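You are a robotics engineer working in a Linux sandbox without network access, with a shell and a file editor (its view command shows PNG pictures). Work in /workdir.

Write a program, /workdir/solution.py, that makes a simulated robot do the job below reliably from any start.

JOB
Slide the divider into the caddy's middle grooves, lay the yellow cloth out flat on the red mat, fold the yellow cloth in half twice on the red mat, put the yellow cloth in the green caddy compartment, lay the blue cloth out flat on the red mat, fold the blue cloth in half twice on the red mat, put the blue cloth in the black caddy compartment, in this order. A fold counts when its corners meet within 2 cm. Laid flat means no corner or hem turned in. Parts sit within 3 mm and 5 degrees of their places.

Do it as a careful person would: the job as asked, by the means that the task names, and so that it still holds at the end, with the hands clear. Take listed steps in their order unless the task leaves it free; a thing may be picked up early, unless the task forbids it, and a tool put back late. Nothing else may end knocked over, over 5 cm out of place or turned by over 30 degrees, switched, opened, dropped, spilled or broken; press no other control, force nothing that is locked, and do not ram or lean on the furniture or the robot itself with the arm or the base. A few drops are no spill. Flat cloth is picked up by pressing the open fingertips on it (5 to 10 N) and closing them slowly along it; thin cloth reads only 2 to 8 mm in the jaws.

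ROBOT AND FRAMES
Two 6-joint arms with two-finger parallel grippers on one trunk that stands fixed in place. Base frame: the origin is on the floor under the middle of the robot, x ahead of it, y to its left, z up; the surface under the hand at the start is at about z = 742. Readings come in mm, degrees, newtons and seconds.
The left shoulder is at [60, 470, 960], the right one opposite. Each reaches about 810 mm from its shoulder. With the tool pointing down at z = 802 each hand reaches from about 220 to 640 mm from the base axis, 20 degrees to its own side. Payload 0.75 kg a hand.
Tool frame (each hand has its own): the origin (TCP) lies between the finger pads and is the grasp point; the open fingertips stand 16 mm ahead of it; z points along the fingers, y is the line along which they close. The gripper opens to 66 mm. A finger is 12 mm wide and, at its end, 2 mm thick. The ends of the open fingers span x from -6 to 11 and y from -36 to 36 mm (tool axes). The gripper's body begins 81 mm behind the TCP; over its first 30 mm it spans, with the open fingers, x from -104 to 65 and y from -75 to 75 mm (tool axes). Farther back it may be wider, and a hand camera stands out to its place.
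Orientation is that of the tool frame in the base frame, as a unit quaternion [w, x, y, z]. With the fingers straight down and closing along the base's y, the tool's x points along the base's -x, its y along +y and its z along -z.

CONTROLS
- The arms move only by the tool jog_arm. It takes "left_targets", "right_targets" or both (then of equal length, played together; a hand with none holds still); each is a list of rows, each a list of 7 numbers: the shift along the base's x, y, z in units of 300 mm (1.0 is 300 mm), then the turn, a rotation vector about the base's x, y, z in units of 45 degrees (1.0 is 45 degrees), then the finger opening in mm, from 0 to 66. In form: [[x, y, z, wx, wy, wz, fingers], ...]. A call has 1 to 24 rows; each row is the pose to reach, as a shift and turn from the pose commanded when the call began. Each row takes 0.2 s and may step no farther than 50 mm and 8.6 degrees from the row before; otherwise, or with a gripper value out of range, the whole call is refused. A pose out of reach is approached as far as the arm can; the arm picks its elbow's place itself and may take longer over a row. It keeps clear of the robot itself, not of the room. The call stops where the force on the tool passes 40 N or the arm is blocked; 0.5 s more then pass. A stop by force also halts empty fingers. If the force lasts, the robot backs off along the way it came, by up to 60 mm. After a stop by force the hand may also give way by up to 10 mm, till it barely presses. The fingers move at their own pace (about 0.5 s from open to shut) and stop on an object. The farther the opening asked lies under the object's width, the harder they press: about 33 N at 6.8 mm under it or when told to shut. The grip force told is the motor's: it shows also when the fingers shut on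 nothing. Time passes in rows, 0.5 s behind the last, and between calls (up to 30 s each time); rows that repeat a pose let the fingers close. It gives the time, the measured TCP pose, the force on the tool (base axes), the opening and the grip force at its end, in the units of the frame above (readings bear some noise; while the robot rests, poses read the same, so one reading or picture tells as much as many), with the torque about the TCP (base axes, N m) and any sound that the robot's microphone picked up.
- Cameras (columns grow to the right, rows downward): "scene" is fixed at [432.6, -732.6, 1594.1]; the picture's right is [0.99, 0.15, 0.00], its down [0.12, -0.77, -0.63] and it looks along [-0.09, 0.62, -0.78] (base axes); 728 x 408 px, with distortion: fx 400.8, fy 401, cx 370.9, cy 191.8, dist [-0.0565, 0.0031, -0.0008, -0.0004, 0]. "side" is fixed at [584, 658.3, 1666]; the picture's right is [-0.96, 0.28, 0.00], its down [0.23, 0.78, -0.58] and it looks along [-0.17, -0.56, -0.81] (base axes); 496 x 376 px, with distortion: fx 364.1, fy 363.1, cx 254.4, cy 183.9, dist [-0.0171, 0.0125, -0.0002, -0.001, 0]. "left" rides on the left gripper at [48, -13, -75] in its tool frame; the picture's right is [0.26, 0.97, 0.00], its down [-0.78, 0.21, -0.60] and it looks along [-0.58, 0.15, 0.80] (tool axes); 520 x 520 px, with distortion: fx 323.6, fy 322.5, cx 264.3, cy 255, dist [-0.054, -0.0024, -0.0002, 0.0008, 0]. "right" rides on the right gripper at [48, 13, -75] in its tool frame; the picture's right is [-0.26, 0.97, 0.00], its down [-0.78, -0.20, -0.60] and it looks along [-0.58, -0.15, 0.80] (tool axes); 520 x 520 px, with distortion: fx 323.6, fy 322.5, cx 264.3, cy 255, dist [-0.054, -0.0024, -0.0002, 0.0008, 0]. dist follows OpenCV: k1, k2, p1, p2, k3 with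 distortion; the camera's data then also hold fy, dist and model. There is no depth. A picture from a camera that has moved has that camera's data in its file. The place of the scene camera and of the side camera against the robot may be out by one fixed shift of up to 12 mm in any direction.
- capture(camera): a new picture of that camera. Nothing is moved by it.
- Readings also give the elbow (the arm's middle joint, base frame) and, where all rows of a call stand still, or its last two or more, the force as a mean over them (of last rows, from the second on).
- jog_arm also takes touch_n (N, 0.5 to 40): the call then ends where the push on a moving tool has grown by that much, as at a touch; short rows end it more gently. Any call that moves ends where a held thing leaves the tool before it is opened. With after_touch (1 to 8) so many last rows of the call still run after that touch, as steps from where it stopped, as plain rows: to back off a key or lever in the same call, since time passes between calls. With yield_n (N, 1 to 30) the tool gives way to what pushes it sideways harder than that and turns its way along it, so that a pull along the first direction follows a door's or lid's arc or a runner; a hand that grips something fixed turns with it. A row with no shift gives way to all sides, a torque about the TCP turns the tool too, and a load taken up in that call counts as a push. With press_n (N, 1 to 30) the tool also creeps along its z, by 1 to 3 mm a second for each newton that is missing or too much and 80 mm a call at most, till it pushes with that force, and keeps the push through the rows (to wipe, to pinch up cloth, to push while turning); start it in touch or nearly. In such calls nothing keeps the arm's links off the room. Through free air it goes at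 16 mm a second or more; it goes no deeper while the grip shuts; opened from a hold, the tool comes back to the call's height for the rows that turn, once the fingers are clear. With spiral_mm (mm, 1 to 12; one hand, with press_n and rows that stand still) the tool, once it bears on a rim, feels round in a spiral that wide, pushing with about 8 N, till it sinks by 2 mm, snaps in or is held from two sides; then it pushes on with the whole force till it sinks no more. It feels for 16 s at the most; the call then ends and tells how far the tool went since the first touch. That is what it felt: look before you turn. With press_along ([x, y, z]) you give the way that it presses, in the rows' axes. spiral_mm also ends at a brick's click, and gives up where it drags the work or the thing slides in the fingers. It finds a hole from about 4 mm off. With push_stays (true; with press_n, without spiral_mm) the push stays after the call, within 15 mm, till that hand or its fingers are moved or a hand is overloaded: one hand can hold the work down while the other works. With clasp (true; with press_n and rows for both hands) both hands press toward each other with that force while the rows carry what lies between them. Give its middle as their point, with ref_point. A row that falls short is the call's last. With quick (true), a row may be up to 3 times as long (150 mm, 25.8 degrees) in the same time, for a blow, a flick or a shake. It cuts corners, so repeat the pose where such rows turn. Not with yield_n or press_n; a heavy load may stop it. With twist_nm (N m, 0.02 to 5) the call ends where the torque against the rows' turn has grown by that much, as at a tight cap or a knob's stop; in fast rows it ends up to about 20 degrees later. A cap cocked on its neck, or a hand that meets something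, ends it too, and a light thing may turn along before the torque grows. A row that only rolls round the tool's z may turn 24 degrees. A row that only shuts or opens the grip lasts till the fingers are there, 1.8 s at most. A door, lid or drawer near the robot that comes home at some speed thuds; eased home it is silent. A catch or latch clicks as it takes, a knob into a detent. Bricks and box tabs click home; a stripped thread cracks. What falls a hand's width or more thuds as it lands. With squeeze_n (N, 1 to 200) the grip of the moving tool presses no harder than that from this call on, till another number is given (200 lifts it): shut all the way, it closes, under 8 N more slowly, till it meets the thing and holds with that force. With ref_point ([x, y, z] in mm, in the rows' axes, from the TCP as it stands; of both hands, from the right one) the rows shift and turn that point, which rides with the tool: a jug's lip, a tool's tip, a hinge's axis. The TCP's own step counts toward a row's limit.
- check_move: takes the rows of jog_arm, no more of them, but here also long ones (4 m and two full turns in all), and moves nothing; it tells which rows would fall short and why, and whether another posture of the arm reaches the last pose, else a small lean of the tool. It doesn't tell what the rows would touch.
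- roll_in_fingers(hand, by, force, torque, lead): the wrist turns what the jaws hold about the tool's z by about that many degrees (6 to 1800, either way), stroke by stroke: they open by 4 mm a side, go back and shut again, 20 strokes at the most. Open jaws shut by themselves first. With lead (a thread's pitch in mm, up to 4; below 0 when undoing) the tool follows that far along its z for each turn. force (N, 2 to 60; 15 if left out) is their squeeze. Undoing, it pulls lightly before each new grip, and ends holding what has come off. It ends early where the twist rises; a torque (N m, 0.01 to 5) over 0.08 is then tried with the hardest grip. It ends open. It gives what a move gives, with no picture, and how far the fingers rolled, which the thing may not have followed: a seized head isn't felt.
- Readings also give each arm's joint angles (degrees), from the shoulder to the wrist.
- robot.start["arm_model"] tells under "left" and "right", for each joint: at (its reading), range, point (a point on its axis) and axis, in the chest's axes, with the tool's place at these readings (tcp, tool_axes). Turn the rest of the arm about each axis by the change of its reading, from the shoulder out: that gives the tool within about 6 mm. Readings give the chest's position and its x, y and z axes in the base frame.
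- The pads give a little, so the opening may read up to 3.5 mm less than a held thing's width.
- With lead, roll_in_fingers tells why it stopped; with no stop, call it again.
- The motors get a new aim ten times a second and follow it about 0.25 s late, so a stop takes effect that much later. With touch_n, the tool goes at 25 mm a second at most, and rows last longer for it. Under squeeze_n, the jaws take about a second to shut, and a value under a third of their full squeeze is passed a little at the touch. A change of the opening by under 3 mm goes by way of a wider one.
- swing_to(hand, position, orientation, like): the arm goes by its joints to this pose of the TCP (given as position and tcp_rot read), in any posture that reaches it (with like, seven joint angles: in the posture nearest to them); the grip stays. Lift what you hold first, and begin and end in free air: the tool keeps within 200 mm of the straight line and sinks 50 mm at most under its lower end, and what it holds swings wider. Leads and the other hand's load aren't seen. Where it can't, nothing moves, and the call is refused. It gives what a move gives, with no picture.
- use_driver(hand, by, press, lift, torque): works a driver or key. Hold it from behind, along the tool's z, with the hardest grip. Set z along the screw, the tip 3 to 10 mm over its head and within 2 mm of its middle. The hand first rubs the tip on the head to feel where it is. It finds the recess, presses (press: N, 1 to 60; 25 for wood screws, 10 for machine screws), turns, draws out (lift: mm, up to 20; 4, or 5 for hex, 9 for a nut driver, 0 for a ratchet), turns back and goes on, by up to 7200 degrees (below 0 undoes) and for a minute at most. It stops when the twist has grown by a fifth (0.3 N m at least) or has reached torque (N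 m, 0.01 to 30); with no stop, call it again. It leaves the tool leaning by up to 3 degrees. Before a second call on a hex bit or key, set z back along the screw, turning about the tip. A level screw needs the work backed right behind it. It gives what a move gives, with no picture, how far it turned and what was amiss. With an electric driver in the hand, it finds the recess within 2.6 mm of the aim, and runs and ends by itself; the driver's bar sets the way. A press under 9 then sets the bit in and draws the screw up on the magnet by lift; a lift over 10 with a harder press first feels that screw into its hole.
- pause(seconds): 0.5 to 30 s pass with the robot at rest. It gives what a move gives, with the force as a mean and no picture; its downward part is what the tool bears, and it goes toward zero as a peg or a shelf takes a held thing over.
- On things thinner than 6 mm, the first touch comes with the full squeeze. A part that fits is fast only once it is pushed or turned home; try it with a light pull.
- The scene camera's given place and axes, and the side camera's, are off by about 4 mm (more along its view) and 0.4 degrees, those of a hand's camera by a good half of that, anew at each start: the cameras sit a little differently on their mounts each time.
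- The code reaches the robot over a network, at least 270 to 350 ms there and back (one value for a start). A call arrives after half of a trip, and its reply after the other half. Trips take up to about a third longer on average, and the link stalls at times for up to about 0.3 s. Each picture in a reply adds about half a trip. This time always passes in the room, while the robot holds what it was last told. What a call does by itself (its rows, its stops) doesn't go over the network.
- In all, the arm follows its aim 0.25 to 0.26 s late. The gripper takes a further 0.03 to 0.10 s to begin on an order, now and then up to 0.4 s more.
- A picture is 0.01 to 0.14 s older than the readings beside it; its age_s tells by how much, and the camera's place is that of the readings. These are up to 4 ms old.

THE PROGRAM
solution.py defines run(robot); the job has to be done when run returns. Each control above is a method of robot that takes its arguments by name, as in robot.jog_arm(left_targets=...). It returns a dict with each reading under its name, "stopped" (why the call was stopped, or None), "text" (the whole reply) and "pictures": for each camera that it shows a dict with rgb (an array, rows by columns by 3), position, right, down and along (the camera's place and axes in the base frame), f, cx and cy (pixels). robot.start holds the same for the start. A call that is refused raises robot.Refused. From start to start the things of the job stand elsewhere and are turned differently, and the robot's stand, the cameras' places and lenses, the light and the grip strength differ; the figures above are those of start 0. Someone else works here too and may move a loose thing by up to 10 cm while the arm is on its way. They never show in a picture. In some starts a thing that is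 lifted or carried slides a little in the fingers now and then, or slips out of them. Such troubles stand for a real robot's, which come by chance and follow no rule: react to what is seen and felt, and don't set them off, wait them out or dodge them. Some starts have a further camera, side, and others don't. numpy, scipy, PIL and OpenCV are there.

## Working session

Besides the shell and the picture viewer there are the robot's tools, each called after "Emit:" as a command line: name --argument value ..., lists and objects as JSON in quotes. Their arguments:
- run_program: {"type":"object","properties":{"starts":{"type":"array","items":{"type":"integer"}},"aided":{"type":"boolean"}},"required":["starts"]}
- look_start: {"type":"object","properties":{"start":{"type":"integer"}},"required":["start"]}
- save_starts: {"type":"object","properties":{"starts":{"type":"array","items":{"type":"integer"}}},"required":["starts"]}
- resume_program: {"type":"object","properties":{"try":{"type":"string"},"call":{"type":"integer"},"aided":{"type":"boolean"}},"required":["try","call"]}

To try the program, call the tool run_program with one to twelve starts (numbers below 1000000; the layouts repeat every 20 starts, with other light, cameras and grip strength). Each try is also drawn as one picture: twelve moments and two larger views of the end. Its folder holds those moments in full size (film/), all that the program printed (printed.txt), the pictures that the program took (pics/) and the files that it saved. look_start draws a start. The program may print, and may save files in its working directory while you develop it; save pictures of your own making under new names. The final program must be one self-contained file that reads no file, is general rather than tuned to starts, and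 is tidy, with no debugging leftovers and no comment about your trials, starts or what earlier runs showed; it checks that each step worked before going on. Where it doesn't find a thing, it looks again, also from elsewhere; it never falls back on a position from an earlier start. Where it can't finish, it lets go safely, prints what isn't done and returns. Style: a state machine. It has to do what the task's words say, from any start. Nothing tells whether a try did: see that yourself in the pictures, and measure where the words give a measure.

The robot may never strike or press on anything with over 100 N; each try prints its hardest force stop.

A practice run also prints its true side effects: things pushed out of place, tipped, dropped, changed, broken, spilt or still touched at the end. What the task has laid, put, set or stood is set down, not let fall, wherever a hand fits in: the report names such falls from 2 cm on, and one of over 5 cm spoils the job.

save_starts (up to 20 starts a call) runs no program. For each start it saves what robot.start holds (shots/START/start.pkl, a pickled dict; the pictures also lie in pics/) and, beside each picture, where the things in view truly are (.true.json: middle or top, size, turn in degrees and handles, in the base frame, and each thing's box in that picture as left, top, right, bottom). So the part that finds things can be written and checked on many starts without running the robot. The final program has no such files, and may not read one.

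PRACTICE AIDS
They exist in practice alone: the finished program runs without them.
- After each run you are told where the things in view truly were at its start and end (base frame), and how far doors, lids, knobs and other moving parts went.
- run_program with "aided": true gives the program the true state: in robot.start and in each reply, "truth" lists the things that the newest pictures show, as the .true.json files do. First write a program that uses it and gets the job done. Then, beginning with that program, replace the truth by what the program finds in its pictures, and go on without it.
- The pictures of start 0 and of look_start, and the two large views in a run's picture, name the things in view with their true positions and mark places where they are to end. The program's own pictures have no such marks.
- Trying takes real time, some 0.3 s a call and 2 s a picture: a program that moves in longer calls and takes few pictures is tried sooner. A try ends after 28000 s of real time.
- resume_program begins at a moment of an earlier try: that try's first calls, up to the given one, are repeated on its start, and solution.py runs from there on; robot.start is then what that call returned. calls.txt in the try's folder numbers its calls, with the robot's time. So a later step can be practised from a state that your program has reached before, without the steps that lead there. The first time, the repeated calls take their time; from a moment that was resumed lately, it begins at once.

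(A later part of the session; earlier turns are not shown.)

View /workdir/pics/m0.png

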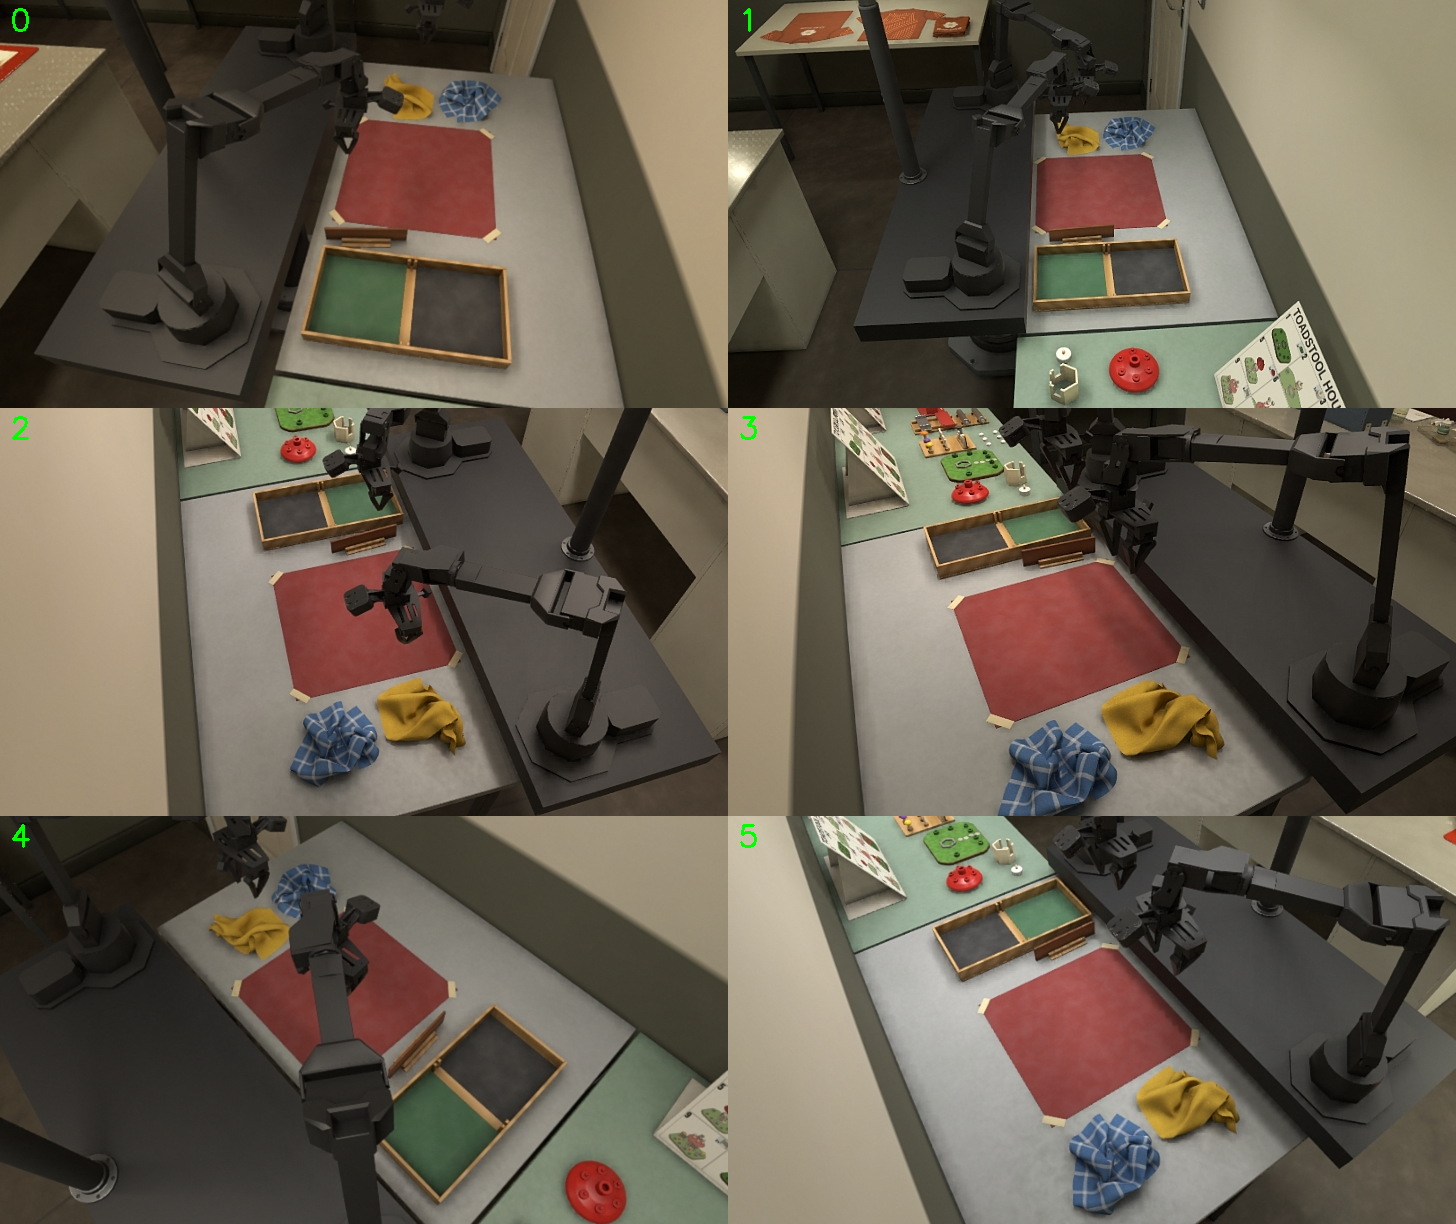

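View /workdir/pics/m6.png

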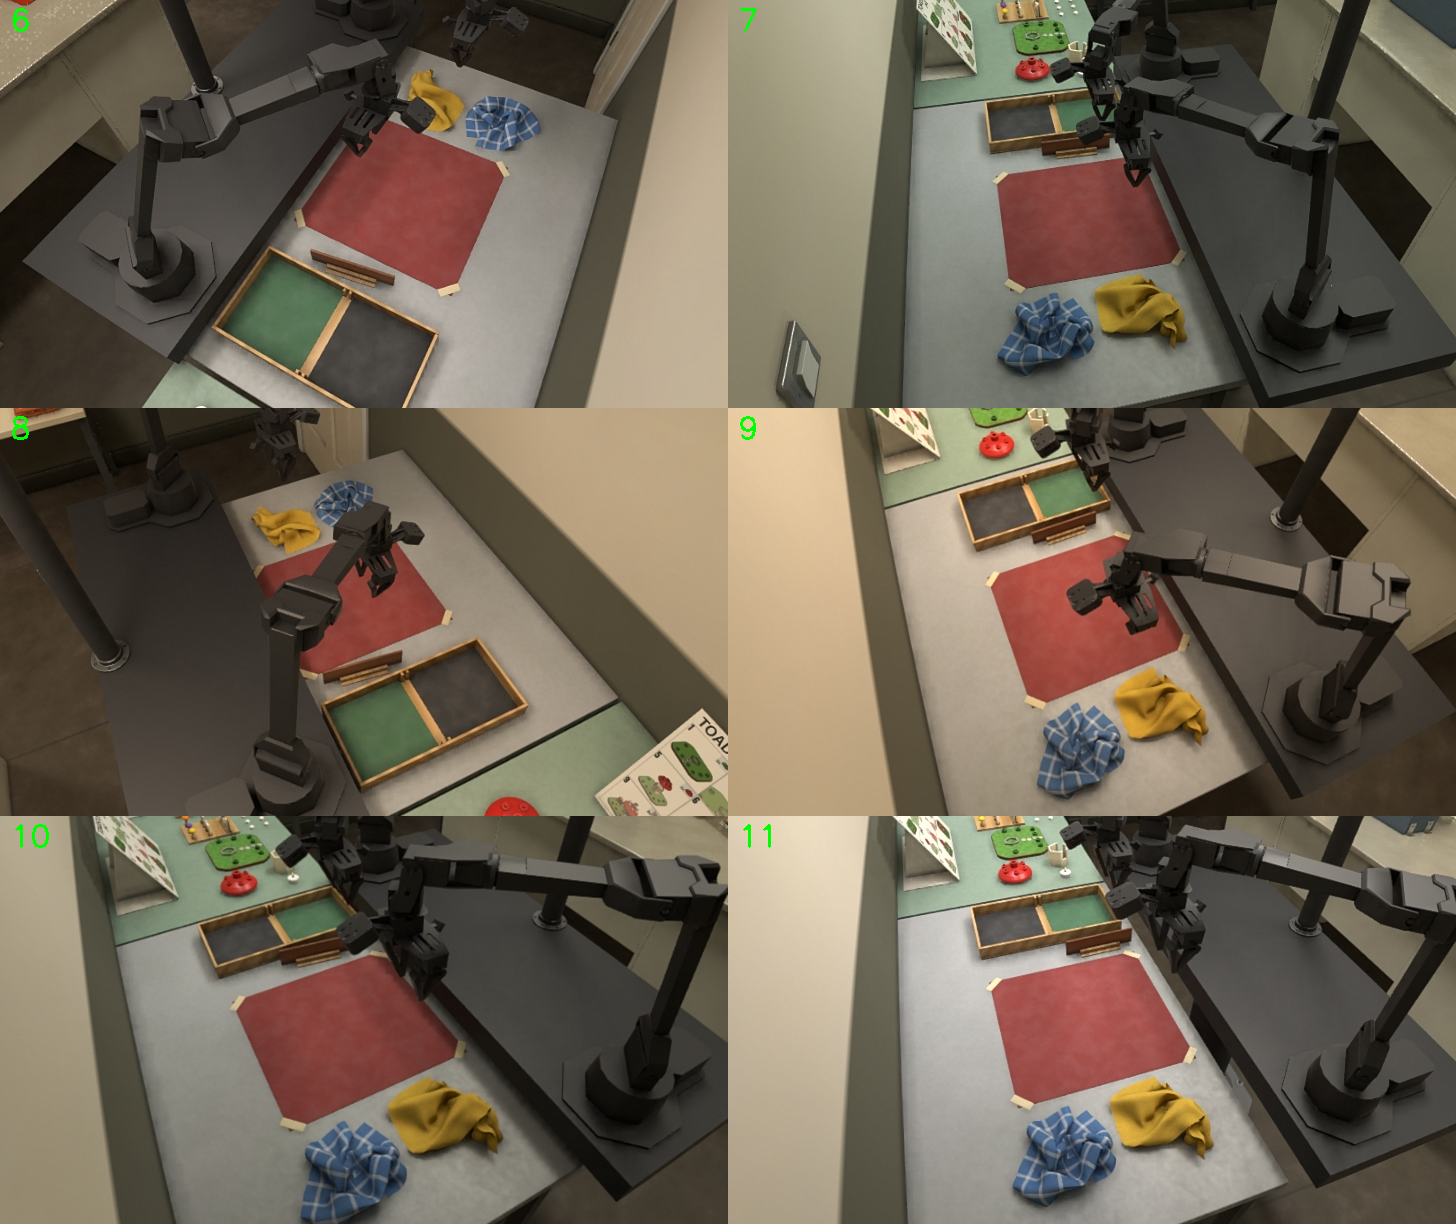

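View /workdir/pics/m12.png

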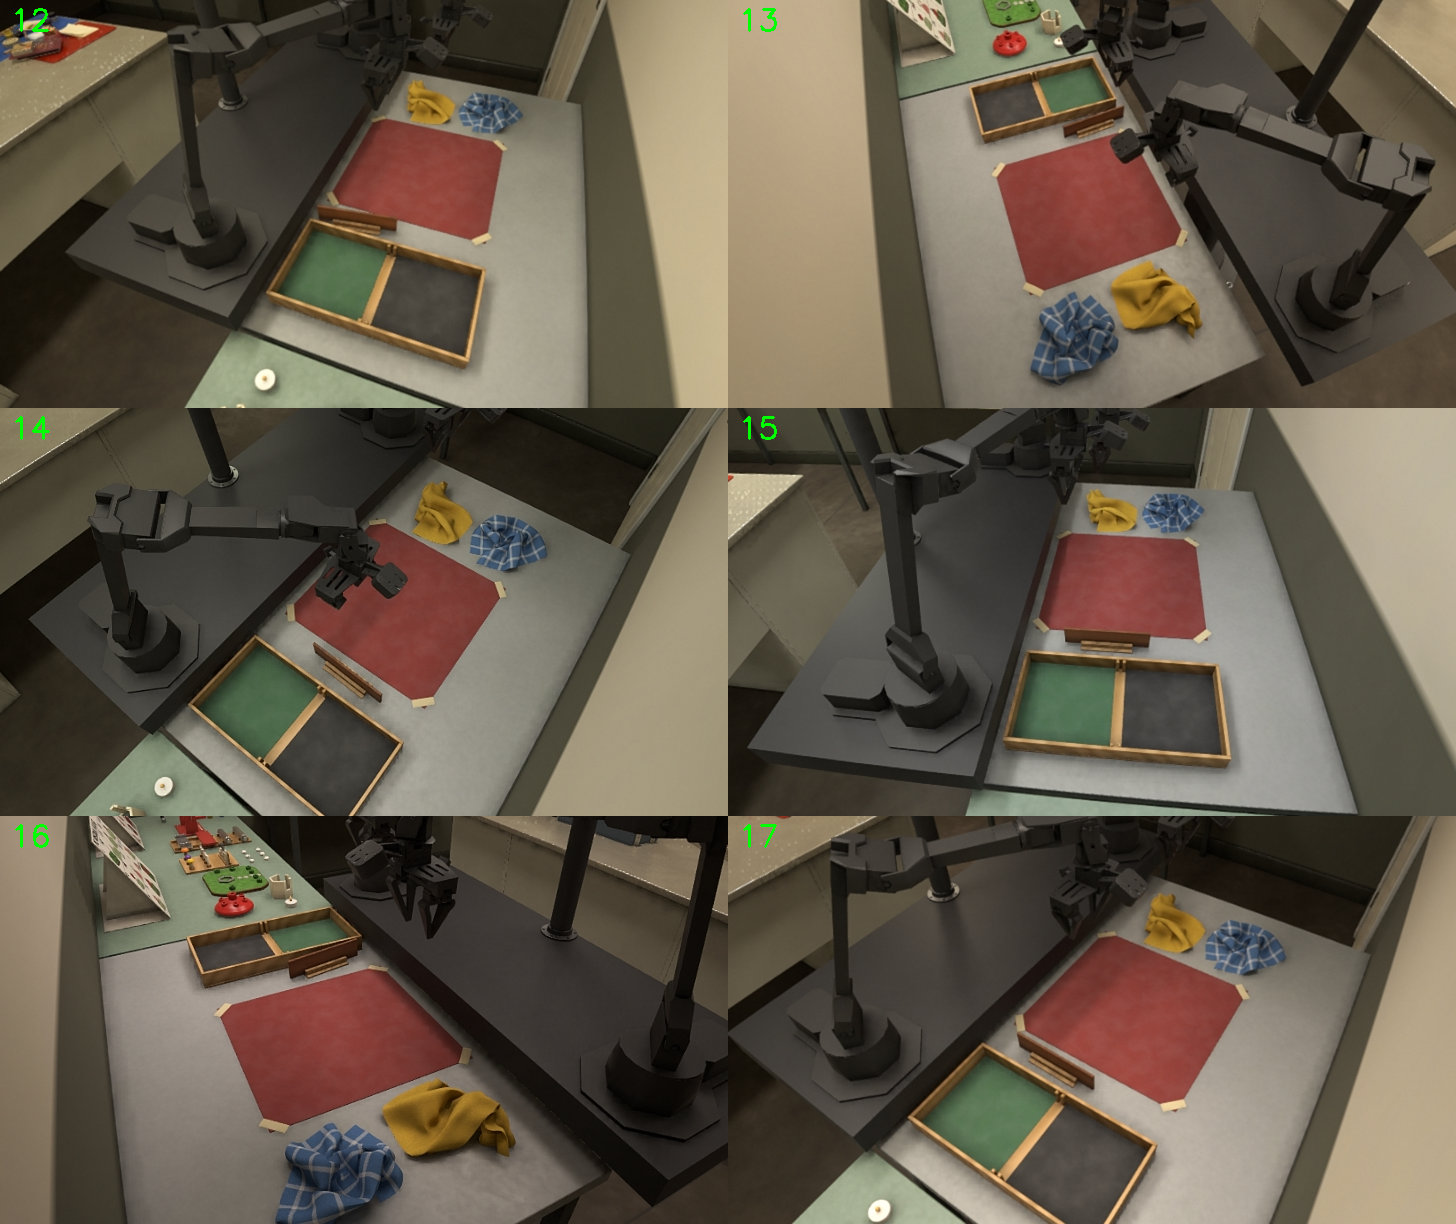

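```bash
cd /workdir; python3 -c "
import json,glob
for i in range(20):
    d={}
    for f in glob.glob(f'shots/{i}/pics/*.true.json'):
        for t in json.load(open(f))['things']: d[t['name']]=t
    print(i)
    for n in sorted(d):
        t=d[n]
        print('   ',n,t.get('centre',t.get('top')),t.get('size',''),t.get('yaw',''),t.get('foot_top_z',''),t.get('corners',''),t.get('top_z',''))
" | sed 's/\.0//g'
```

```text
0
    black caddy compartment [563, -355, 747] [196, 192] -90   
    blue cloth [588, 385, 757]    [[652, 313, 761], [652, 466, 741], [504, 428, 743], [555, 278, 741]] 801
    divider [337, -197, 770] [199, 6, 50] 7 [745, 795]  
    green caddy compartment [347, -355, 747] [196, 192] -90   
    red mat [450, 50, 742] [400, 420] -90   
    slotted rest [337, -197, 749] [120, 40, 18] 7 [740, 758]  
    wooden caddy [455, -355, 761] [214, 424, 42] -90 [740, 782]  
    yellow cloth [369, 370, 761]    [[463, 290, 750], [475, 400, 747], [303, 454, 741], [351, 266, 741]] 801
1
    black caddy compartment [513, -405, 747] [196, 192] -90   
    blue cloth [538, 335, 757]    [[602, 263, 761], [602, 416, 741], [454, 378, 743], [505, 228, 741]] 801
    divider [334, -242, 770] [199, 6, 50] 2 [745, 795]  
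    green caddy compartment [297, -405, 747] [196, 192] -90   
    red mat [400, 0, 742] [400, 420] -90   
    slotted rest [334, -242, 749] [120, 40, 18] 2 [740, 758]  
    yellow cloth [319, 320, 761]    [[413, 240, 750], [425, 350, 747], [254, 404, 741], [301, 216, 741]] 801
2
    black caddy compartment [513, -405, 747] [196, 192] -90   
    blue cloth [538, 335, 757]    [[602, 263, 761], [602, 416, 741], [454, 378, 743], [505, 228, 741]] 801
    divider [328, -244, 770] [199, 6, 50] 5 [745, 795]  
    green caddy compartment [297, -405, 747] [196, 192] -90   
    red mat [400, 0, 742] [400, 420] -90   
    slotted rest [328, -244, 749] [120, 40, 18] 5 [740, 758]  
    wooden caddy [405, -405, 761] [214, 424, 42] -90 [740, 782]  
    yellow cloth [319, 320, 761]    [[413, 240, 750], [425, 350, 747], [254, 404, 741], [301, 216, 741]] 801
3
    black caddy compartment [513, -405, 747] [196, 192] -90   
    blue cloth [538, 335, 757]    [[602, 263, 761], [602, 416, 741], [454, 378, 743], [505, 228, 741]] 801
    divider [308, -247, 770] [199, 6, 50] -6 [745, 795]  
    green caddy compartment [297, -405, 747] [196, 192] -90   
    red mat [400, 0, 742] [400, 420] -90   
    slotted rest [308, -247, 749] [120, 40, 18] -6 [740, 758]  
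    wooden caddy [405, -405, 761] [214, 424, 42] -90 [740, 782]  
    yellow cloth [319, 320, 761]    [[413, 240, 750], [425, 350, 747], [254, 404, 741], [301, 216, 741]] 801
4
    black caddy compartment [563, -355, 747] [196, 192] -90   
    blue cloth [588, 385, 757]    [[652, 313, 761], [652, 466, 741], [504, 428, 743], [555, 278, 741]] 801
    divider [459, -195, 770] [199, 6, 50] 5 [745, 795]  
    green caddy compartment [347, -355, 747] [196, 192] -90   
    red mat [450, 50, 742] [400, 420] -90   
    slotted rest [459, -195, 749] [120, 40, 18] 5 [740, 758]  
    wooden caddy [455, -355, 761] [214, 424, 42] -90 [740, 782]  
    yellow cloth [369, 370, 761]    [[463, 290, 750], [475, 400, 747], [304, 454, 741], [351, 266, 741]] 801
5
    black caddy compartment [513, -405, 747] [196, 192] -90   
    blue cloth [538, 335, 757]    [[602, 263, 761], [602, 416, 741], [454, 378, 743], [505, 228, 741]] 801
    divider [311, -255, 770] [199, 6, 50] 1 [745, 795]  
    green caddy compartment [297, -405, 747] [196, 192] -90   
    red mat [400, 0, 742] [400, 420] -90   
    slotted rest [311, -255, 749] [120, 40, 18] 1 [740, 758]  
    yellow cloth [319, 320, 761]    [[413, 240, 750], [425, 350, 747], [254, 404, 741], [301, 216, 741]] 801
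6
    black caddy compartment [513, -405, 747] [196, 192] -90   
    blue cloth [538, 335, 757]    [[602, 263, 761], [602, 416, 741], [454, 378, 743], [505, 228, 741]] 801
    divider [385, -253, 770] [199, 6, 50] 9 [745, 795]  
    green caddy compartment [297, -405, 747] [196, 192] -90   
    red mat [400, 0, 742] [400, 420] -90   
    slotted rest [385, -253, 749] [120, 40, 18] 9 [740, 758]  
    wooden caddy [405, -405, 761] [214, 424, 42] -90 [740, 782]  
    yellow cloth [319, 320, 761]    [[413, 240, 750], [425, 350, 747], [253, 404, 741], [301, 216, 741]] 801
7
    black caddy compartment [513, -405, 747] [196, 192] -90   
    blue cloth [538, 335, 757]    [[602, 263, 761], [602, 416, 741], [454, 378, 743], [505, 228, 741]] 801
    divider [372, -252, 770] [199, 6, 50] -2 [745, 795]  
    green caddy compartment [297, -405, 747] [196, 192] -90   
    red mat [400, 0, 742] [400, 420] -90   
    slotted rest [372, -252, 749] [120, 40, 18] -2 [740, 758]  
    wooden caddy [405, -405, 761] [214, 424, 42] -90 [740, 782]  
    yellow cloth [319, 320, 761]    [[413, 240, 750], [425, 350, 747], [253, 404, 741], [301, 216, 741]] 801
8
    black caddy compartment [513, -405, 747] [196, 192] -90   
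    blue cloth [538, 335, 757]    [[602, 263, 761], [602, 416, 741], [454, 378, 743], [505, 228, 741]] 801
    divider [326, -246, 770] [199, 6, 50] -8 [745, 795]  
    green caddy compartment [297, -405, 747] [196, 192] -90   
    red mat [400, 0, 742] [400, 420] -90   
    slotted rest [326, -246, 749] [120, 40, 18] -8 [740, 758]  
    wooden caddy [405, -405, 761] [214, 424, 42] -90 [740, 782]  
    yellow cloth [319, 320, 761]    [[413, 240, 750], [425, 350, 747], [254, 404, 741], [301, 216, 741]] 801
9
    black caddy compartment [513, -405, 747] [196, 192] -90   
    blue cloth [538, 335, 757]    [[602, 263, 761], [602, 416, 741], [454, 378, 743], [505, 228, 741]] 801
    divider [356, -261, 770] [199, 6, 50] 1 [745, 795]  
    green caddy compartment [297, -405, 747] [196, 192] -90   
    red mat [400, 0, 742] [400, 420] -90   
    slotted rest [356, -261, 749] [120, 40, 18] 1 [740, 758]  
    wooden caddy [405, -405, 761] [214, 424, 42] -90 [740, 782]  
    yellow cloth [319, 320, 761]    [[413, 240, 750], [425, 350, 747], [254, 404, 741], [301, 216, 741]] 801
10
    black caddy compartment [513, -405, 747] [196, 192] -90   
    blue cloth [538, 335, 757]    [[602, 263, 761], [602, 416, 741], [454, 378, 743], [505, 228, 741]] 801
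    divider [356, -254, 770] [199, 6, 50] -8 [745, 795]  
    green caddy compartment [297, -405, 747] [196, 192] -90   
    red mat [400, 0, 742] [400, 420] -90   
    slotted rest [356, -254, 749] [120, 40, 18] -8 [740, 758]  
    wooden caddy [405, -405, 761] [214, 424, 42] -90 [740, 782]  
    yellow cloth [319, 320, 761]    [[413, 240, 750], [425, 350, 747], [254, 404, 741], [301, 216, 741]] 801
11
    black caddy compartment [563, -355, 747] [196, 192] -90   
    blue cloth [588, 385, 757]    [[652, 313, 761], [652, 466, 741], [504, 428, 743], [555, 278, 741]] 801
    divider [333, -190, 770] [199, 6, 50] 1 [745, 795]  
    green caddy compartment [347, -355, 747] [196, 192] -90   
    red mat [450, 50, 742] [400, 420] -90   
    slotted rest [333, -190, 749] [120, 40, 18] 1 [740, 758]  
    wooden caddy [455, -355, 761] [214, 424, 42] -90 [740, 782]  
    yellow cloth [369, 370, 761]    [[463, 290, 750], [475, 400, 747], [304, 454, 741], [351, 266, 741]] 801
12
    black caddy compartment [513, -405, 747] [196, 192] -90   
    blue cloth [538, 335, 757]    [[602, 263, 761], [602, 416, 741], [454, 378, 743], [505, 228, 741]] 801
    divider [296, -251, 770] [199, 6, 50] 8 [745, 795]  
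    green caddy compartment [297, -405, 747] [196, 192] -90   
    red mat [400, 0, 742] [400, 420] -90   
    slotted rest [296, -251, 749] [120, 40, 18] 8 [740, 758]  
    wooden caddy [405, -405, 761] [214, 424, 42] -90 [740, 782]  
    yellow cloth [319, 320, 761]    [[413, 240, 750], [425, 350, 747], [254, 404, 741], [301, 216, 741]] 801
13
    black caddy compartment [563, -405, 747] [196, 192] -90   
    blue cloth [588, 335, 757]    [[652, 263, 761], [652, 416, 741], [504, 378, 743], [555, 228, 741]] 801
    divider [336, -243, 770] [199, 6, 50] 5 [745, 795]  
    green caddy compartment [347, -405, 747] [196, 192] -90   
    red mat [450, 0, 742] [400, 420] -90   
    slotted rest [336, -243, 749] [120, 40, 18] 5 [740, 758]  
    wooden caddy [455, -405, 761] [214, 424, 42] -90 [740, 782]  
    yellow cloth [369, 320, 761]    [[463, 240, 750], [475, 350, 747], [304, 404, 741], [351, 216, 741]] 801
14
    black caddy compartment [513, -405, 747] [196, 192] -90   
    blue cloth [538, 335, 757]    [[602, 263, 761], [602, 416, 741], [454, 378, 743], [505, 228, 741]] 801
    divider [423, -242, 770] [199, 6, 50] -3 [745, 795]  
    green caddy compartment [297, -405, 747] [196, 192] -90   
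    red mat [400, 0, 742] [400, 420] -90   
    slotted rest [423, -242, 749] [120, 40, 18] -3 [740, 758]  
    wooden caddy [405, -405, 761] [214, 424, 42] -90 [740, 782]  
    yellow cloth [319, 320, 761]    [[413, 240, 750], [425, 350, 747], [254, 404, 741], [301, 216, 741]] 801
15
    black caddy compartment [513, -405, 747] [196, 192] -90   
    blue cloth [538, 335, 757]    [[602, 263, 761], [602, 416, 741], [454, 378, 743], [505, 228, 741]] 801
    divider [369, -237, 770] [199, 6, 50] 0 [745, 795]  
    green caddy compartment [297, -405, 747] [196, 192] -90   
    red mat [400, 0, 742] [400, 420] -90   
    slotted rest [369, -237, 749] [120, 40, 18] 0 [740, 758]  
    yellow cloth [319, 320, 761]    [[413, 240, 750], [425, 350, 747], [254, 404, 741], [301, 216, 741]] 801
16
    black caddy compartment [513, -405, 747] [196, 192] -90   
    blue cloth [538, 335, 757]    [[602, 263, 761], [602, 416, 741], [454, 378, 743], [505, 228, 741]] 801
    divider [321, -254, 770] [199, 6, 50] 9 [745, 795]  
    green caddy compartment [297, -405, 747] [196, 192] -90   
    red mat [400, 0, 742] [400, 420] -90   
    slotted rest [321, -254, 749] [120, 40, 18] 9 [740, 758]  
    yellow cloth [319, 320, 761]    [[413, 240, 750], [425, 350, 747], [253, 404, 741], [301, 216, 741]] 801
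17
    black caddy compartment [513, -405, 747] [196, 192] -90   
    blue cloth [538, 335, 757]    [[602, 263, 761], [602, 416, 741], [454, 378, 743], [505, 228, 741]] 801
    divider [344, -245, 770] [199, 6, 50] -1 [745, 795]  
    green caddy compartment [297, -405, 747] [196, 192] -90   
    red mat [400, 0, 742] [400, 420] -90   
    slotted rest [344, -245, 749] [120, 40, 18] -1 [740, 758]  
    wooden caddy [405, -405, 761] [214, 424, 42] -90 [740, 782]  
    yellow cloth [319, 320, 761]    [[413, 240, 750], [425, 350, 747], [253, 404, 741], [301, 216, 741]] 801
18
    black caddy compartment [513, -405, 747] [196, 192] -90   
    blue cloth [538, 335, 757]    [[602, 263, 761], [602, 416, 741], [454, 378, 743], [505, 228, 741]] 801
    divider [372, -246, 770] [199, 6, 50] -3 [745, 795]  
    green caddy compartment [297, -405, 747] [196, 192] -90   
    red mat [400, 0, 742] [400, 420] -90   
    slotted rest [372, -246, 749] [120, 40, 18] -3 [740, 758]  
    yellow cloth [319, 320, 761]    [[413, 240, 750], [425, 350, 747], [254, 404, 741], [301, 216, 741]] 801
19
    black caddy compartment [563, -355, 747] [196, 192] -90   
    blue cloth [588, 385, 757]    [[652, 313, 761], [652, 466, 741], [504, 428, 743], [555, 278, 741]] 801
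    divider [347, -206, 770] [199, 6, 50] 0 [745, 795]  
    green caddy compartment [347, -355, 747] [196, 192] -90   
    red mat [450, 50, 742] [400, 420] -90   
    slotted rest [347, -206, 749] [120, 40, 18] 0 [740, 758]  
    wooden caddy [455, -355, 761] [214, 424, 42] -90 [740, 782]  
    yellow cloth [369, 370, 761]    [[463, 290, 750], [475, 400, 747], [304, 454, 741], [351, 266, 741]] 801
```

```bash
cd /workdir; which gcc g++ cc clang rustc; pip list 2>/dev/null | head -40; python3 -c "
import pickle, numpy as np, cv2, json
ims=[]
for i,c in [(0,'left'),(4,'left'),(6,'left'),(0,'right'),(8,'right'),(14,'right')]:
    s=pickle.load(open(f'shots/{i}/start.pkl','rb'))
    ims.append(s['pictures'][c]['rgb'][:,:,::-1].copy())
cv2.imwrite('pics/h.png',np.vstack([np.hstack(ims[:3]),np.hstack(ims[3:])]))
for i in range(20):
    s=pickle.load(open(f'shots/{i}/start.pkl','rb'))
    p=s['pictures']
    print(i,p['left']['f'],p['left']['cx'],p['left']['cy'],p['left']['rgb'].shape,p['right']['f'],p['side']['rgb'].shape,p['side']['f'], s['left_tcp_rot'])
"
```

```text
0 323.6 264.3 255.0 (520, 520, 3) 323.6 (376, 496, 3) 364.1 [-0.01, 0.001, 1.0, 0.004]
1 323.6 264.3 255.0 (520, 520, 3) 323.6 (376, 496, 3) 419.1 [-0.007, 0.002, 1.0, 0.006]
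2 323.6 264.3 255.0 (520, 520, 3) 323.6 (376, 496, 3) 411.5 [-0.008, 0.002, 1.0, 0.007]
3 323.6 264.3 255.0 (520, 520, 3) 323.6 (376, 496, 3) 346.3 [-0.007, 0.002, 1.0, 0.009]
4 323.6 264.3 255.0 (520, 520, 3) 323.6 (376, 496, 3) 502.0 [-0.008, 0.001, 1.0, 0.005]
5 323.6 264.3 255.0 (520, 520, 3) 323.6 (376, 496, 3) 413.1 [-0.007, 0.003, 1.0, 0.008]
6 323.6 264.3 255.0 (520, 520, 3) 323.6 (376, 496, 3) 371.6 [-0.009, 0.001, 1.0, 0.005]
7 323.6 264.3 255.0 (520, 520, 3) 323.6 (376, 496, 3) 415.2 [-0.006, 0.001, 1.0, 0.008]
8 323.6 264.3 255.0 (520, 520, 3) 323.6 (376, 496, 3) 434.0 [-0.007, 0.001, 1.0, 0.008]
9 323.6 264.3 255.0 (520, 520, 3) 323.6 (376, 496, 3) 399.0 [-0.008, 0.002, 1.0, 0.007]
10 323.6 264.3 255.0 (520, 520, 3) 323.6 (376, 496, 3) 502.0 [-0.008, 0.002, 1.0, 0.007]
11 323.6 264.3 255.0 (520, 520, 3) 323.6 (376, 496, 3) 502.0 [-0.008, 0.002, 1.0, 0.006]
12 323.6 264.3 255.0 (520, 520, 3) 323.6 (376, 496, 3) 352.7 [-0.007, 0.002, 1.0, 0.007]
13 323.6 264.3 255.0 (520, 520, 3) 323.6 (376, 496, 3) 502.0 [-0.006, 0.003, 1.0, 0.007]
14 323.6 264.3 255.0 (520, 520, 3) 323.6 (376, 496, 3) 502.0 [-0.008, 0.002, 1.0, 0.007]
15 323.6 264.3 255.0 (520, 520, 3) 323.6 (376, 496, 3) 502.0 [-0.006, 0.002, 1.0, 0.009]
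16 323.6 264.3 255.0 (520, 520, 3) 323.6 (376, 496, 3) 393.6 [-0.006, 0.001, 1.0, 0.008]
17 323.6 264.3 255.0 (520, 520, 3) 323.6 (376, 496, 3) 502.0 [-0.009, 0.0, 1.0, 0.007]
18 323.6 264.3 255.0 (520, 520, 3) 323.6 (376, 496, 3) 494.4 [-0.008, 0.001, 1.0, 0.007]
19 323.6 264.3 255.0 (520, 520, 3) 323.6 (376, 496, 3) 502.0 [-0.008, 0.001, 1.0, 0.007]which: no gcc in (/usr/local/sbin:/usr/local/bin:/usr/sbin:/usr/bin:/sbin:/bin)
which: no g++ in (/usr/local/sbin:/usr/local/bin:/usr/sbin:/usr/bin:/sbin:/bin)
which: no cc in (/usr/local/sbin:/usr/local/bin:/usr/sbin:/usr/bin:/sbin:/bin)
which: no clang in (/usr/local/sbin:/usr/local/bin:/usr/sbin:/usr/bin:/sbin:/bin)
which: no rustc in (/usr/local/sbin:/usr/local/bin:/usr/sbin:/usr/bin:/sbin:/bin)
```

View /workdir/pics/h.png

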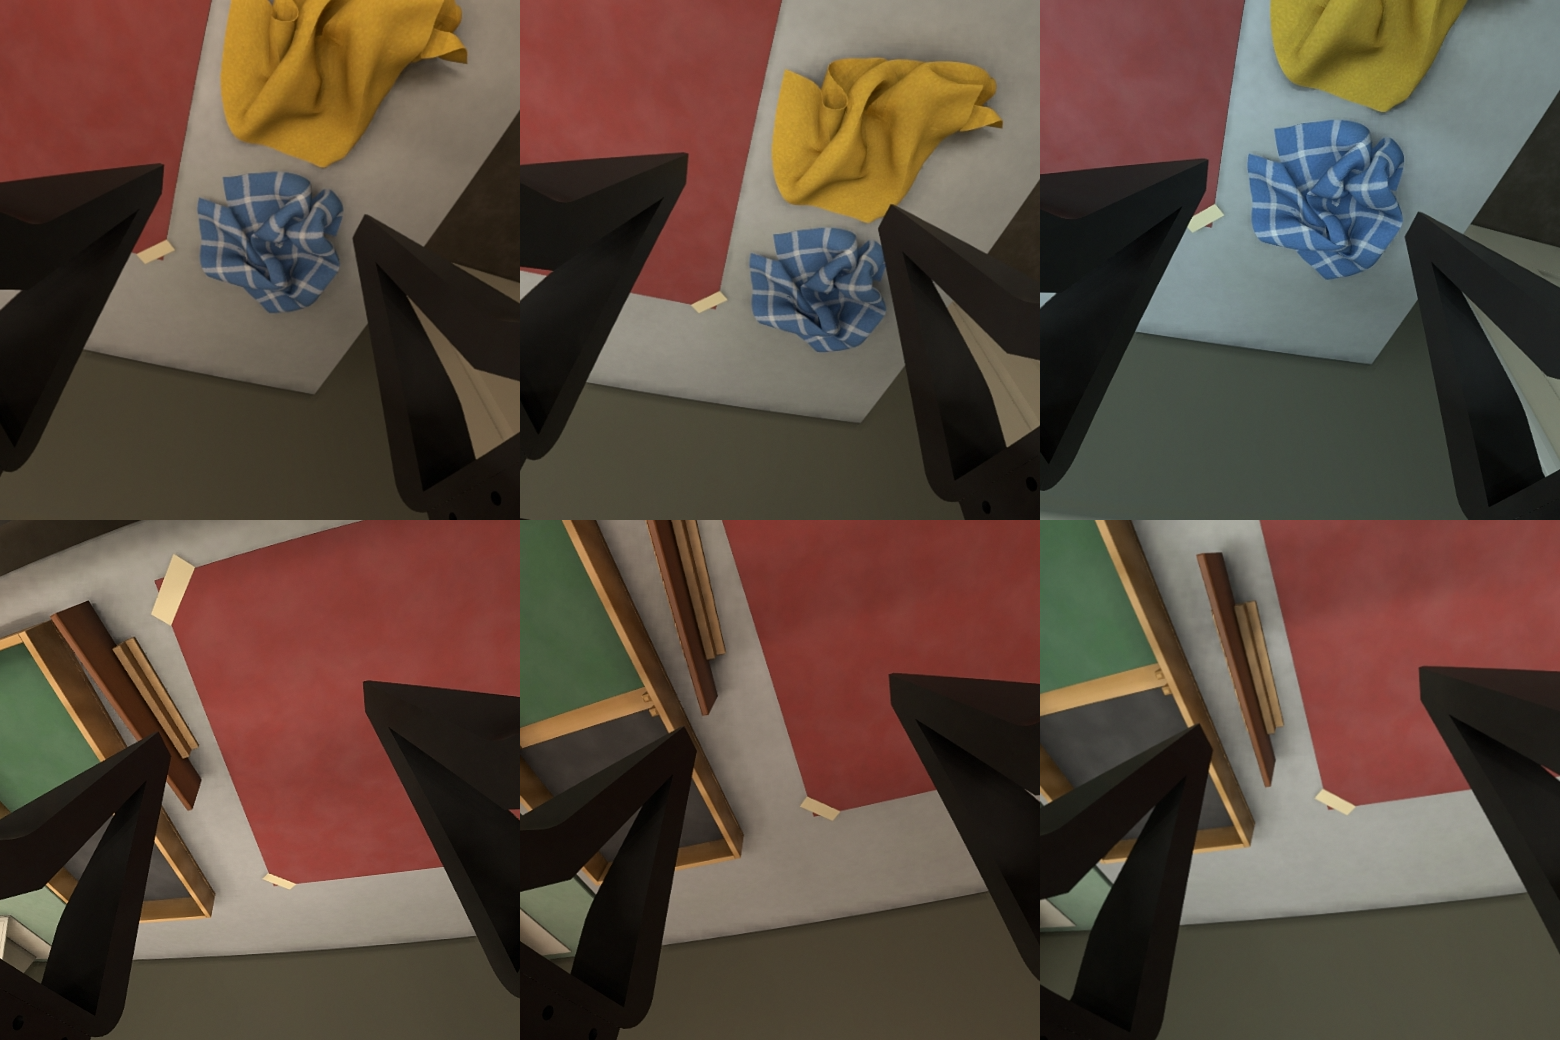

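```bash
mkdir -p /workdir/dev && cd /workdir && cat > dev/base0.py <<'EOF'
import math, time, pickle
import numpy as np
import cv2
from scipy.spatial.transform import Rotation as Rot

def unit(v):
    v = np.asarray(v, float)
    return v / (np.linalg.norm(v) + 1e-12)

def quat_mat(q):
    return Rot.from_quat([q[1], q[2], q[3], q[0]]).as_matrix()

def rotv(v):
    return Rot.from_rotvec(np.radians(np.asarray(v, float))).as_matrix()

DOWN = np.diag([-1.0, 1.0, -1.0])
def tool(yaw=0.0, lean=0.0, lean_dir=None):
    """Fingers down, turned by yaw about the vertical, then leaned so that the tips point toward lean_dir."""
    d = math.radians(yaw if lean_dir is None else lean_dir)
    return rotv(lean * np.array([math.sin(d), -math.cos(d), 0])) @ rotv([0, 0, yaw]) @ DOWN

class Rig:
    def __init__(s, robot):
        s.r = robot
        s.log = []
        s.last = robot.start
        s.grip = {h: float(np.clip(robot.start[h + '_opening'], 0, 66)) for h in ('left', 'right')}
        for h in s.grip:
            if s.grip[h] < 12: s.grip[h] = 0.0
            if s.grip[h] > 64: s.grip[h] = 66.0
        s.t0 = time.time()
    def note(s, name, rep, kw=None):
        if 'left_position' in rep: s.last = rep
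        s.log.append((name, kw, rep))
        return rep
    def pos(s, h): return np.array(s.last[h + '_position'], float)
    def rot(s, h): return quat_mat(s.last[h + '_tcp_rot'])
    def cap(s, c):
        return s.note('cap', s.r.capture(camera=c), c)
    def show(s, tag=''):
        l = s.last
        print(tag, 't=%.1f' % l['clock'], 'real %.0f' % (time.time() - s.t0), l['stopped'], *['| %s p%s F%s o%s g%s' % (h[0], l[h + '_position'], l[h + '_contact_force'], l[h + '_opening'], l[h + '_gripper_force']) for h in ('left', 'right')])
    def path(s, step=30.0, turn=7.0, hold=0, kw=None, **ways):
        """ways: hand -> list of (pos, R, grip); equal lengths."""
        hands = list(ways)
        cur = {h: (s.pos(h), s.rot(h), s.grip[h]) for h in hands}
        base = dict(cur)
        poses = {h: [] for h in hands}
        for k in range(len(ways[hands[0]])):
            nxt = {}
            n = 1
            for h in hands:
                p, R, g = ways[h][k]
                p = cur[h][0] if p is None else np.asarray(p, float)
                R = cur[h][1] if R is None else R
                g = cur[h][2] if g is None else g
                nxt[h] = (p, R, g)
                ang = np.degrees(Rot.from_matrix(R @ cur[h][1].T).magnitude())
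                n = max(n, math.ceil(np.linalg.norm(p - cur[h][0]) / step), math.ceil(ang / turn))
            for h in hands:
                rv = Rot.from_matrix(nxt[h][1] @ cur[h][1].T).as_rotvec()
                for i in range(1, n + 1):
                    f = i / n
                    poses[h].append((cur[h][0] + f * (nxt[h][0] - cur[h][0]), Rot.from_rotvec(rv * f).as_matrix() @ cur[h][1], cur[h][2] + f * (nxt[h][2] - cur[h][2])))
            cur = nxt
        for h in hands: poses[h] += [poses[h][-1]] * hold
        N = len(poses[hands[0]])
        for a in range(0, N, 24):
            args = dict(kw or {})
            for h in hands:
                rows = []
                for p, R, g in poses[h][a:a + 24]:
                    rv = np.degrees(Rot.from_matrix(R @ base[h][1].T).as_rotvec())
                    rows.append([float(x) for x in (*((p - base[h][0]) / 300), *(rv / 45), min(66, max(0, g)))])
                args[h + '_targets'] = rows
                base[h] = poses[h][min(a + 24, N) - 1]
                s.grip[h] = base[h][2]
            rep = s.note('jog', s.r.jog_arm(**args), args)
            if rep['stopped']: break
        return rep
    def move(s, h, p=None, R=None, g=None, step=30.0, turn=7.0, hold=0, **kw):
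        return s.path(step=step, turn=turn, hold=hold, kw=kw, **{h: [(p, R, g)]})
    def save(s):
        pickle.dump(s.log, open('log.pkl', 'wb'))
EOF
cat > dev/e1.py <<'EOF'

def run(robot):
    g = Rig(robot)
    print([a for a in dir(robot) if not a.startswith('_')])
    g.show('start')
    rep = g.move('right', [455, -355, 950], tool(0)); g.show('a'); print(rep['text']); print(list(rep), list(rep['pictures']))
    rep = g.cap('right'); print(rep['text']); print(list(rep))
    for p, R in [([455, -355, 860], tool(90)), ([455, -355, 860], tool(-90)), ([340, -355, 950], tool(0, -20)), ([400, -50, 950], tool(45, -20)), ([400, -50, 850], tool(45, 20))]:
        rep = g.move('right', p, R); g.show(str(p))
        print('  rot err', np.degrees(Rot.from_matrix(g.rot('right') @ R.T).as_rotvec()).round(1), rep['right_joint angles'])
        g.cap('right')
    g.move('right', [300, -400, 1000], tool(0))
    for p, R in [([420, 100, 1000], tool(-45, -20)), ([400, 100, 1000], tool(-45, 0)), ([369, 370, 900], tool(0, -20)), ([500, 370, 900], tool(0, -10))]:
        rep = g.move('left', p, R); g.show(str(p))
        print('  rot err', np.degrees(Rot.from_matrix(g.rot('left') @ R.T).as_rotvec()).round(1), rep['left_joint angles'])
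        g.cap('left')
    g.cap('scene'); g.cap('side')
    g.save()
EOF
cat dev/base0.py dev/e1.py > solution.py
```

```text
(no output)
```

Emit:
run_program --starts '[0]' --aided true

```text
start 0: the program ran to its end; ended at 42 s after 24 calls; force stops 0; side effects: none; picture: runs/002_start0/film.png
truly, at the start (base frame, mm): divider middle [337.0, -197.0, 770.0], turned 7.0 degrees; yellow cloth middle [369.0, 370.0, 761.0]; red mat top [450.0, 50.0, 742.0], turned -90.0 degrees; green caddy compartment top [347.0, -355.0, 747.0], turned -90.0 degrees; blue cloth middle [588.0, 385.0, 757.0]; black caddy compartment top [563.0, -355.0, 747.0], turned -90.0 degrees; slotted rest middle [337.0, -197.0, 749.0], turned 7.0 degrees; wooden caddy middle [455.0, -355.0, 761.0], turned -90.0 degrees
truly, at the end (base frame, mm): divider middle [337.0, -197.0, 770.0], turned 7.0 degrees; yellow cloth middle [369.0, 370.0, 761.0]; red mat top [450.0, 50.0, 742.0], turned -90.0 degrees; green caddy compartment top [347.0, -355.0, 747.0], turned -90.0 degrees; blue cloth middle [588.0, 385.0, 757.0]; black caddy compartment top [563.0, -355.0, 747.0], turned -90.0 degrees; wooden caddy middle [455.0, -355.0, 761.0], turned -90.0 degrees; slotted rest middle [337.0, -197.0, 749.0], turned 7.0 degrees; battery tea light middle [320.0, -610.0, 758.0], turned -90.0 degrees; house wall middle [320.0, -705.0, 771.0], turned -90.0 degrees; toadstool roof middle [490.0, -665.0, 768.0], turned -90.0 degrees
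 0.0], [0.0, 1.0, 0.0], [0.0, 0.0, 1.0]]
['stopped', 'text', 'clock', 'left_position', 'left_tcp_rot', 'left_contact_force', 'left_ft_torque', 'left_opening', 'left_gripper_force', 'left_joint angles', 'left_elbow', 'right_position', 'right_tcp_rot', 'right_contact_force', 'right_ft_torque', 'right_opening', 'right_gripper_force', 'right_joint angles', 'right_elbow', "right joints allow a turn about the tool's z of", 'chest position', 'chest axes', 'truth', 'pictures'] []
taken
['stopped', 'text', 'taken', 'truth', 'pictures']
[455, -355, 860] t=7.2 real 8 None | l p[425.5, 317.5, 1005.1] F[-1.7, 0.1, 0.0] o65.8 g0.2 | r p[460.5, -351.9, 864.0] F[1.0, 1.6, 1.7] o65.9 g0.1
  rot err [1.1 1.  0. ] [15.8, 21.0, 0.0, 100.1, 1.5, 59.6, -75.0]
[455, -355, 860] t=14.8 real 17 None | l p[425.7, 317.0, 1005.3] F[-1.1, 0.6, -1.0] o65.8 g0.0 | r p[452.4, -359.5, 854.9] F[0.7, -0.7, -0.5] o65.9 g0.1
  rot err [-0.5  1.9  0.6] [15.7, 21.0, 0.0, 102.1, 0.1, 58.8, 104.9]
[340, -355, 950] t=18.8 real 22 None | l p[425.8, 316.9, 1005.4] F[-0.6, 1.6, -1.1] o65.8 g0.0 | r p[344.3, -354.2, 949.6] F[6.0, 1.6, -1.0] o65.9 g0.3
  rot err [ 0.7  1.5 -2. ] [17.3, 7.3, 0.0, 105.2, 7.5, 87.7, 17.4]
[400, -50, 950] t=22.3 real 28 None | l p[425.7, 317.0, 1005.3] F[1.2, 0.2, -0.3] o65.8 g0.1 | r p[395.0, -85.8, 950.0] F[-4.9, -6.0, -0.8] o65.9 g0.2
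  rot err [ 0.1  0.4 -4.4] [47.8, 58.7, 0.0, 17.4, 3.5, 124.0, 8.6]
[400, -50, 850] t=25.1 real 32 None | l p[425.6, 316.9, 1005.2] F[0.6, -0.5, -0.2] o65.8 g0.1 | r p[397.5, -52.2, 836.3] F[6.0, 6.6, -2.3] o65.9 g0.1
  rot err [-1.   0.6  0.4] [51.9, 33.3, 0.0, 87.2, -3.6, 40.9, 8.8]
[420, 100, 1000] t=31.8 real 41 None | l p[421.3, 127.0, 999.0] F[-6.3, 6.5, -2.1] o65.8 g0.0 | r p[298.0, -395.4, 1014.8] F[3.6, 2.9, -0.3] o65.9 g0.1
  rot err [-1.1 -2.1  6.1] [43.2, 51.8, 0.0, 20.5, 0.9, 125.3, 4.7]
[400, 100, 1000] t=33.9 real 46 None | l p[400.8, 101.0, 990.9] F[7.5, -8.6, 1.9] o65.8 g0.1 | r p[297.9, -395.5, 1014.7] F[3.4, 1.3, 0.4] o65.9 g0.0
  rot err [0.6 0.9 0.3] [47.2, 31.3, 0.0, 57.8, 0.3, 92.1, 2.4]
[369, 370, 900] t=37.3 real 51 None | l p[367.8, 367.2, 908.5] F[5.8, -1.6, -0.7] o65.8 g0.0 | r p[297.7, -395.6, 1014.7] F[2.7, 2.1, 0.1] o65.9 g0.2
  rot err [ 0.2 -0.9 -1.3] [15.7, 12.6, 0.0, 105.8, 4.5, 80.3, 12.8]
[500, 370, 900] t=39.9 real 56 None | l p[499.1, 370.4, 902.2] F[-8.2, 0.5, -0.3] o65.8 g0.0 | r p[297.6, -395.7, 1014.7] F[2.1, 2.3, -1.6] o65.9 g0.1
  rot err [-0.3  0.2  0.5] [11.7, 29.4, 0.0, 78.7, 2.5, 81.8, 11.7]
```

```bash
cd /workdir; ls -R runs/002_start0 | head -80; head -30 runs/002_start0/printed.txt; cat runs/002_start0/calls.txt | cut -c1-200
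```

```text
runs/002_start0:
calls.txt
film
film.png
log.pkl
pics
printed.txt
solution.py

runs/002_start0/film:
00_0s.png
01_7s.png
02_7s.png
03_14s.png
04_19s.png
05_25s.png
06_25s.png
07_32s.png
08_38s.png
09_41s.png
10_41s.png
11_42s.png

runs/002_start0/pics:
000_left.json
000_left.png
000_right.json
000_right.png
000_scene.json
000_scene.png
000_side.json
000_side.png
002_right.json
002_right.png
005_right.json
005_right.png
009_right.json
009_right.png
012_right.json
012_right.png
014_right.json
014_right.png
017_right.json
017_right.png
021_left.json
021_left.png
023_left.json
023_left.png
026_left.json
026_left.png
028_left.json
028_left.png
029_scene.json
029_scene.png
030_side.json
030_side.png
['Refused', 'start']
start t=0.0 real 0 None | l p[425.5, 317.4, 1004.7] F[-0.1, -1.0, 0.3] o65.8 g0.1 | r p[281.8, -60.8, 952.1] F[-0.7, 0.7, 0.1] o65.9 g0.1
a t=3.2 real 3 None | l p[425.3, 317.5, 1004.9] F[-3.1, 2.1, -1.2] o65.8 g0.0 | r p[448.8, -353.7, 953.5] F[-5.6, -1.3, -1.5] o65.9 g0.1
clock: 3.2
left_position: [425.3, 317.5, 1004.9]
left_tcp_rot: [-0.011, 0.001, 1.0, 0.004]
left_contact_force: [-3.1, 2.1, -1.2]
left_ft_torque: [-0.08, -0.01, 0.01]
left_opening: 65.8
left_gripper_force: 0.0
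left_joint angles: [22.7, 8.6, 0.0, 89.7, 0.0, 83.1, 22.6]
left_elbow: [155.1, 430.2, 1248.7]
right_position: [448.8, -353.7, 953.5]
right_tcp_rot: [-0.006, 0.002, 1.0, 0.007]
right_contact_force: [-5.6, -1.3, -1.5]
right_ft_torque: [-0.04, -0.07, -0.07]
right_opening: 65.9
right_gripper_force: 0.1
right_joint angles: [16.2, 12.0, 0.0, 95.0, 1.0, 73.5, 16.1]
right_elbow: [175.5, -433.2, 1241.4]
right joints allow a turn about the tool's z of: [160.0, -190.0]
chest position: [0.0, -0.0, 960.0]
chest axes: [[1.0, 0.0, 0.0], [0.0, 1.0, 0.0], [0.0, 0.0, 1.0]]
['stopped', 'text', 'clock', 'left_position', 'left_tcp_rot', 'left_contact_force', 'left_ft_torque', 'left_opening', 'left_gripper_force', 'left_joint angles', 'left_elbow', 'right_position', 'right_tcp_rot', 'right_contact_force', 'right_ft_torque', 'right_opening', 'right_gripper_force', 'right_joint angles', 'right_elbow', "right joints allow a turn about the tool's z of", 'chest position', 'chest axes', 'truth', 'pictures'] []
taken
['stopped', 'text', 'taken', 'truth', 'pictures']
[455, -355, 860] t=7.2 real 8 None | l p[425.5, 317.5, 1005.1] F[-1.7, 0.1, 0.0] o65.8 g0.2 | r p[460.5, -351.9, 864.0] F[1.0, 1.6, 1.7] o65.9 g0.1
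  rot err [1.1 1.  0. ] [15.8, 21.0, 0.0, 100.1, 1.5, 59.6, -75.0]
[455, -355, 860] t=14.8 real 17 None | l p[425.7, 317.0, 1005.3] F[-1.1, 0.6, -1.0] o65.8 g0.0 | r p[452.4, -359.5, 854.9] F[0.7, -0.7, -0.5] o65.9 g0.1
  rot err [-0.5  1.9  0.6] [15.7, 21.0, 0.0, 102.1, 0.1, 58.8, 104.9]
1 3.2 s jog_arm
2 3.6 s capture
3 7.2 s jog_arm
4 7.6 s capture
5 13.5 s jog_arm
6 14.8 s jog_arm
7 15.2 s capture
8 18.8 s jog_arm
9 19.2 s capture
10 22.3 s jog_arm
11 22.8 s capture
12 25.1 s jog_arm
13 25.4 s capture
14 29.3 s jog_arm
15 31.8 s jog_arm
16 32.1 s capture
17 33.9 s jog_arm
18 34.3 s capture
19 37.3 s jog_arm
20 37.7 s capture
21 39.9 s jog_arm
22 40.2 s capture
23 40.8 s capture
24 41.3 s capture
```

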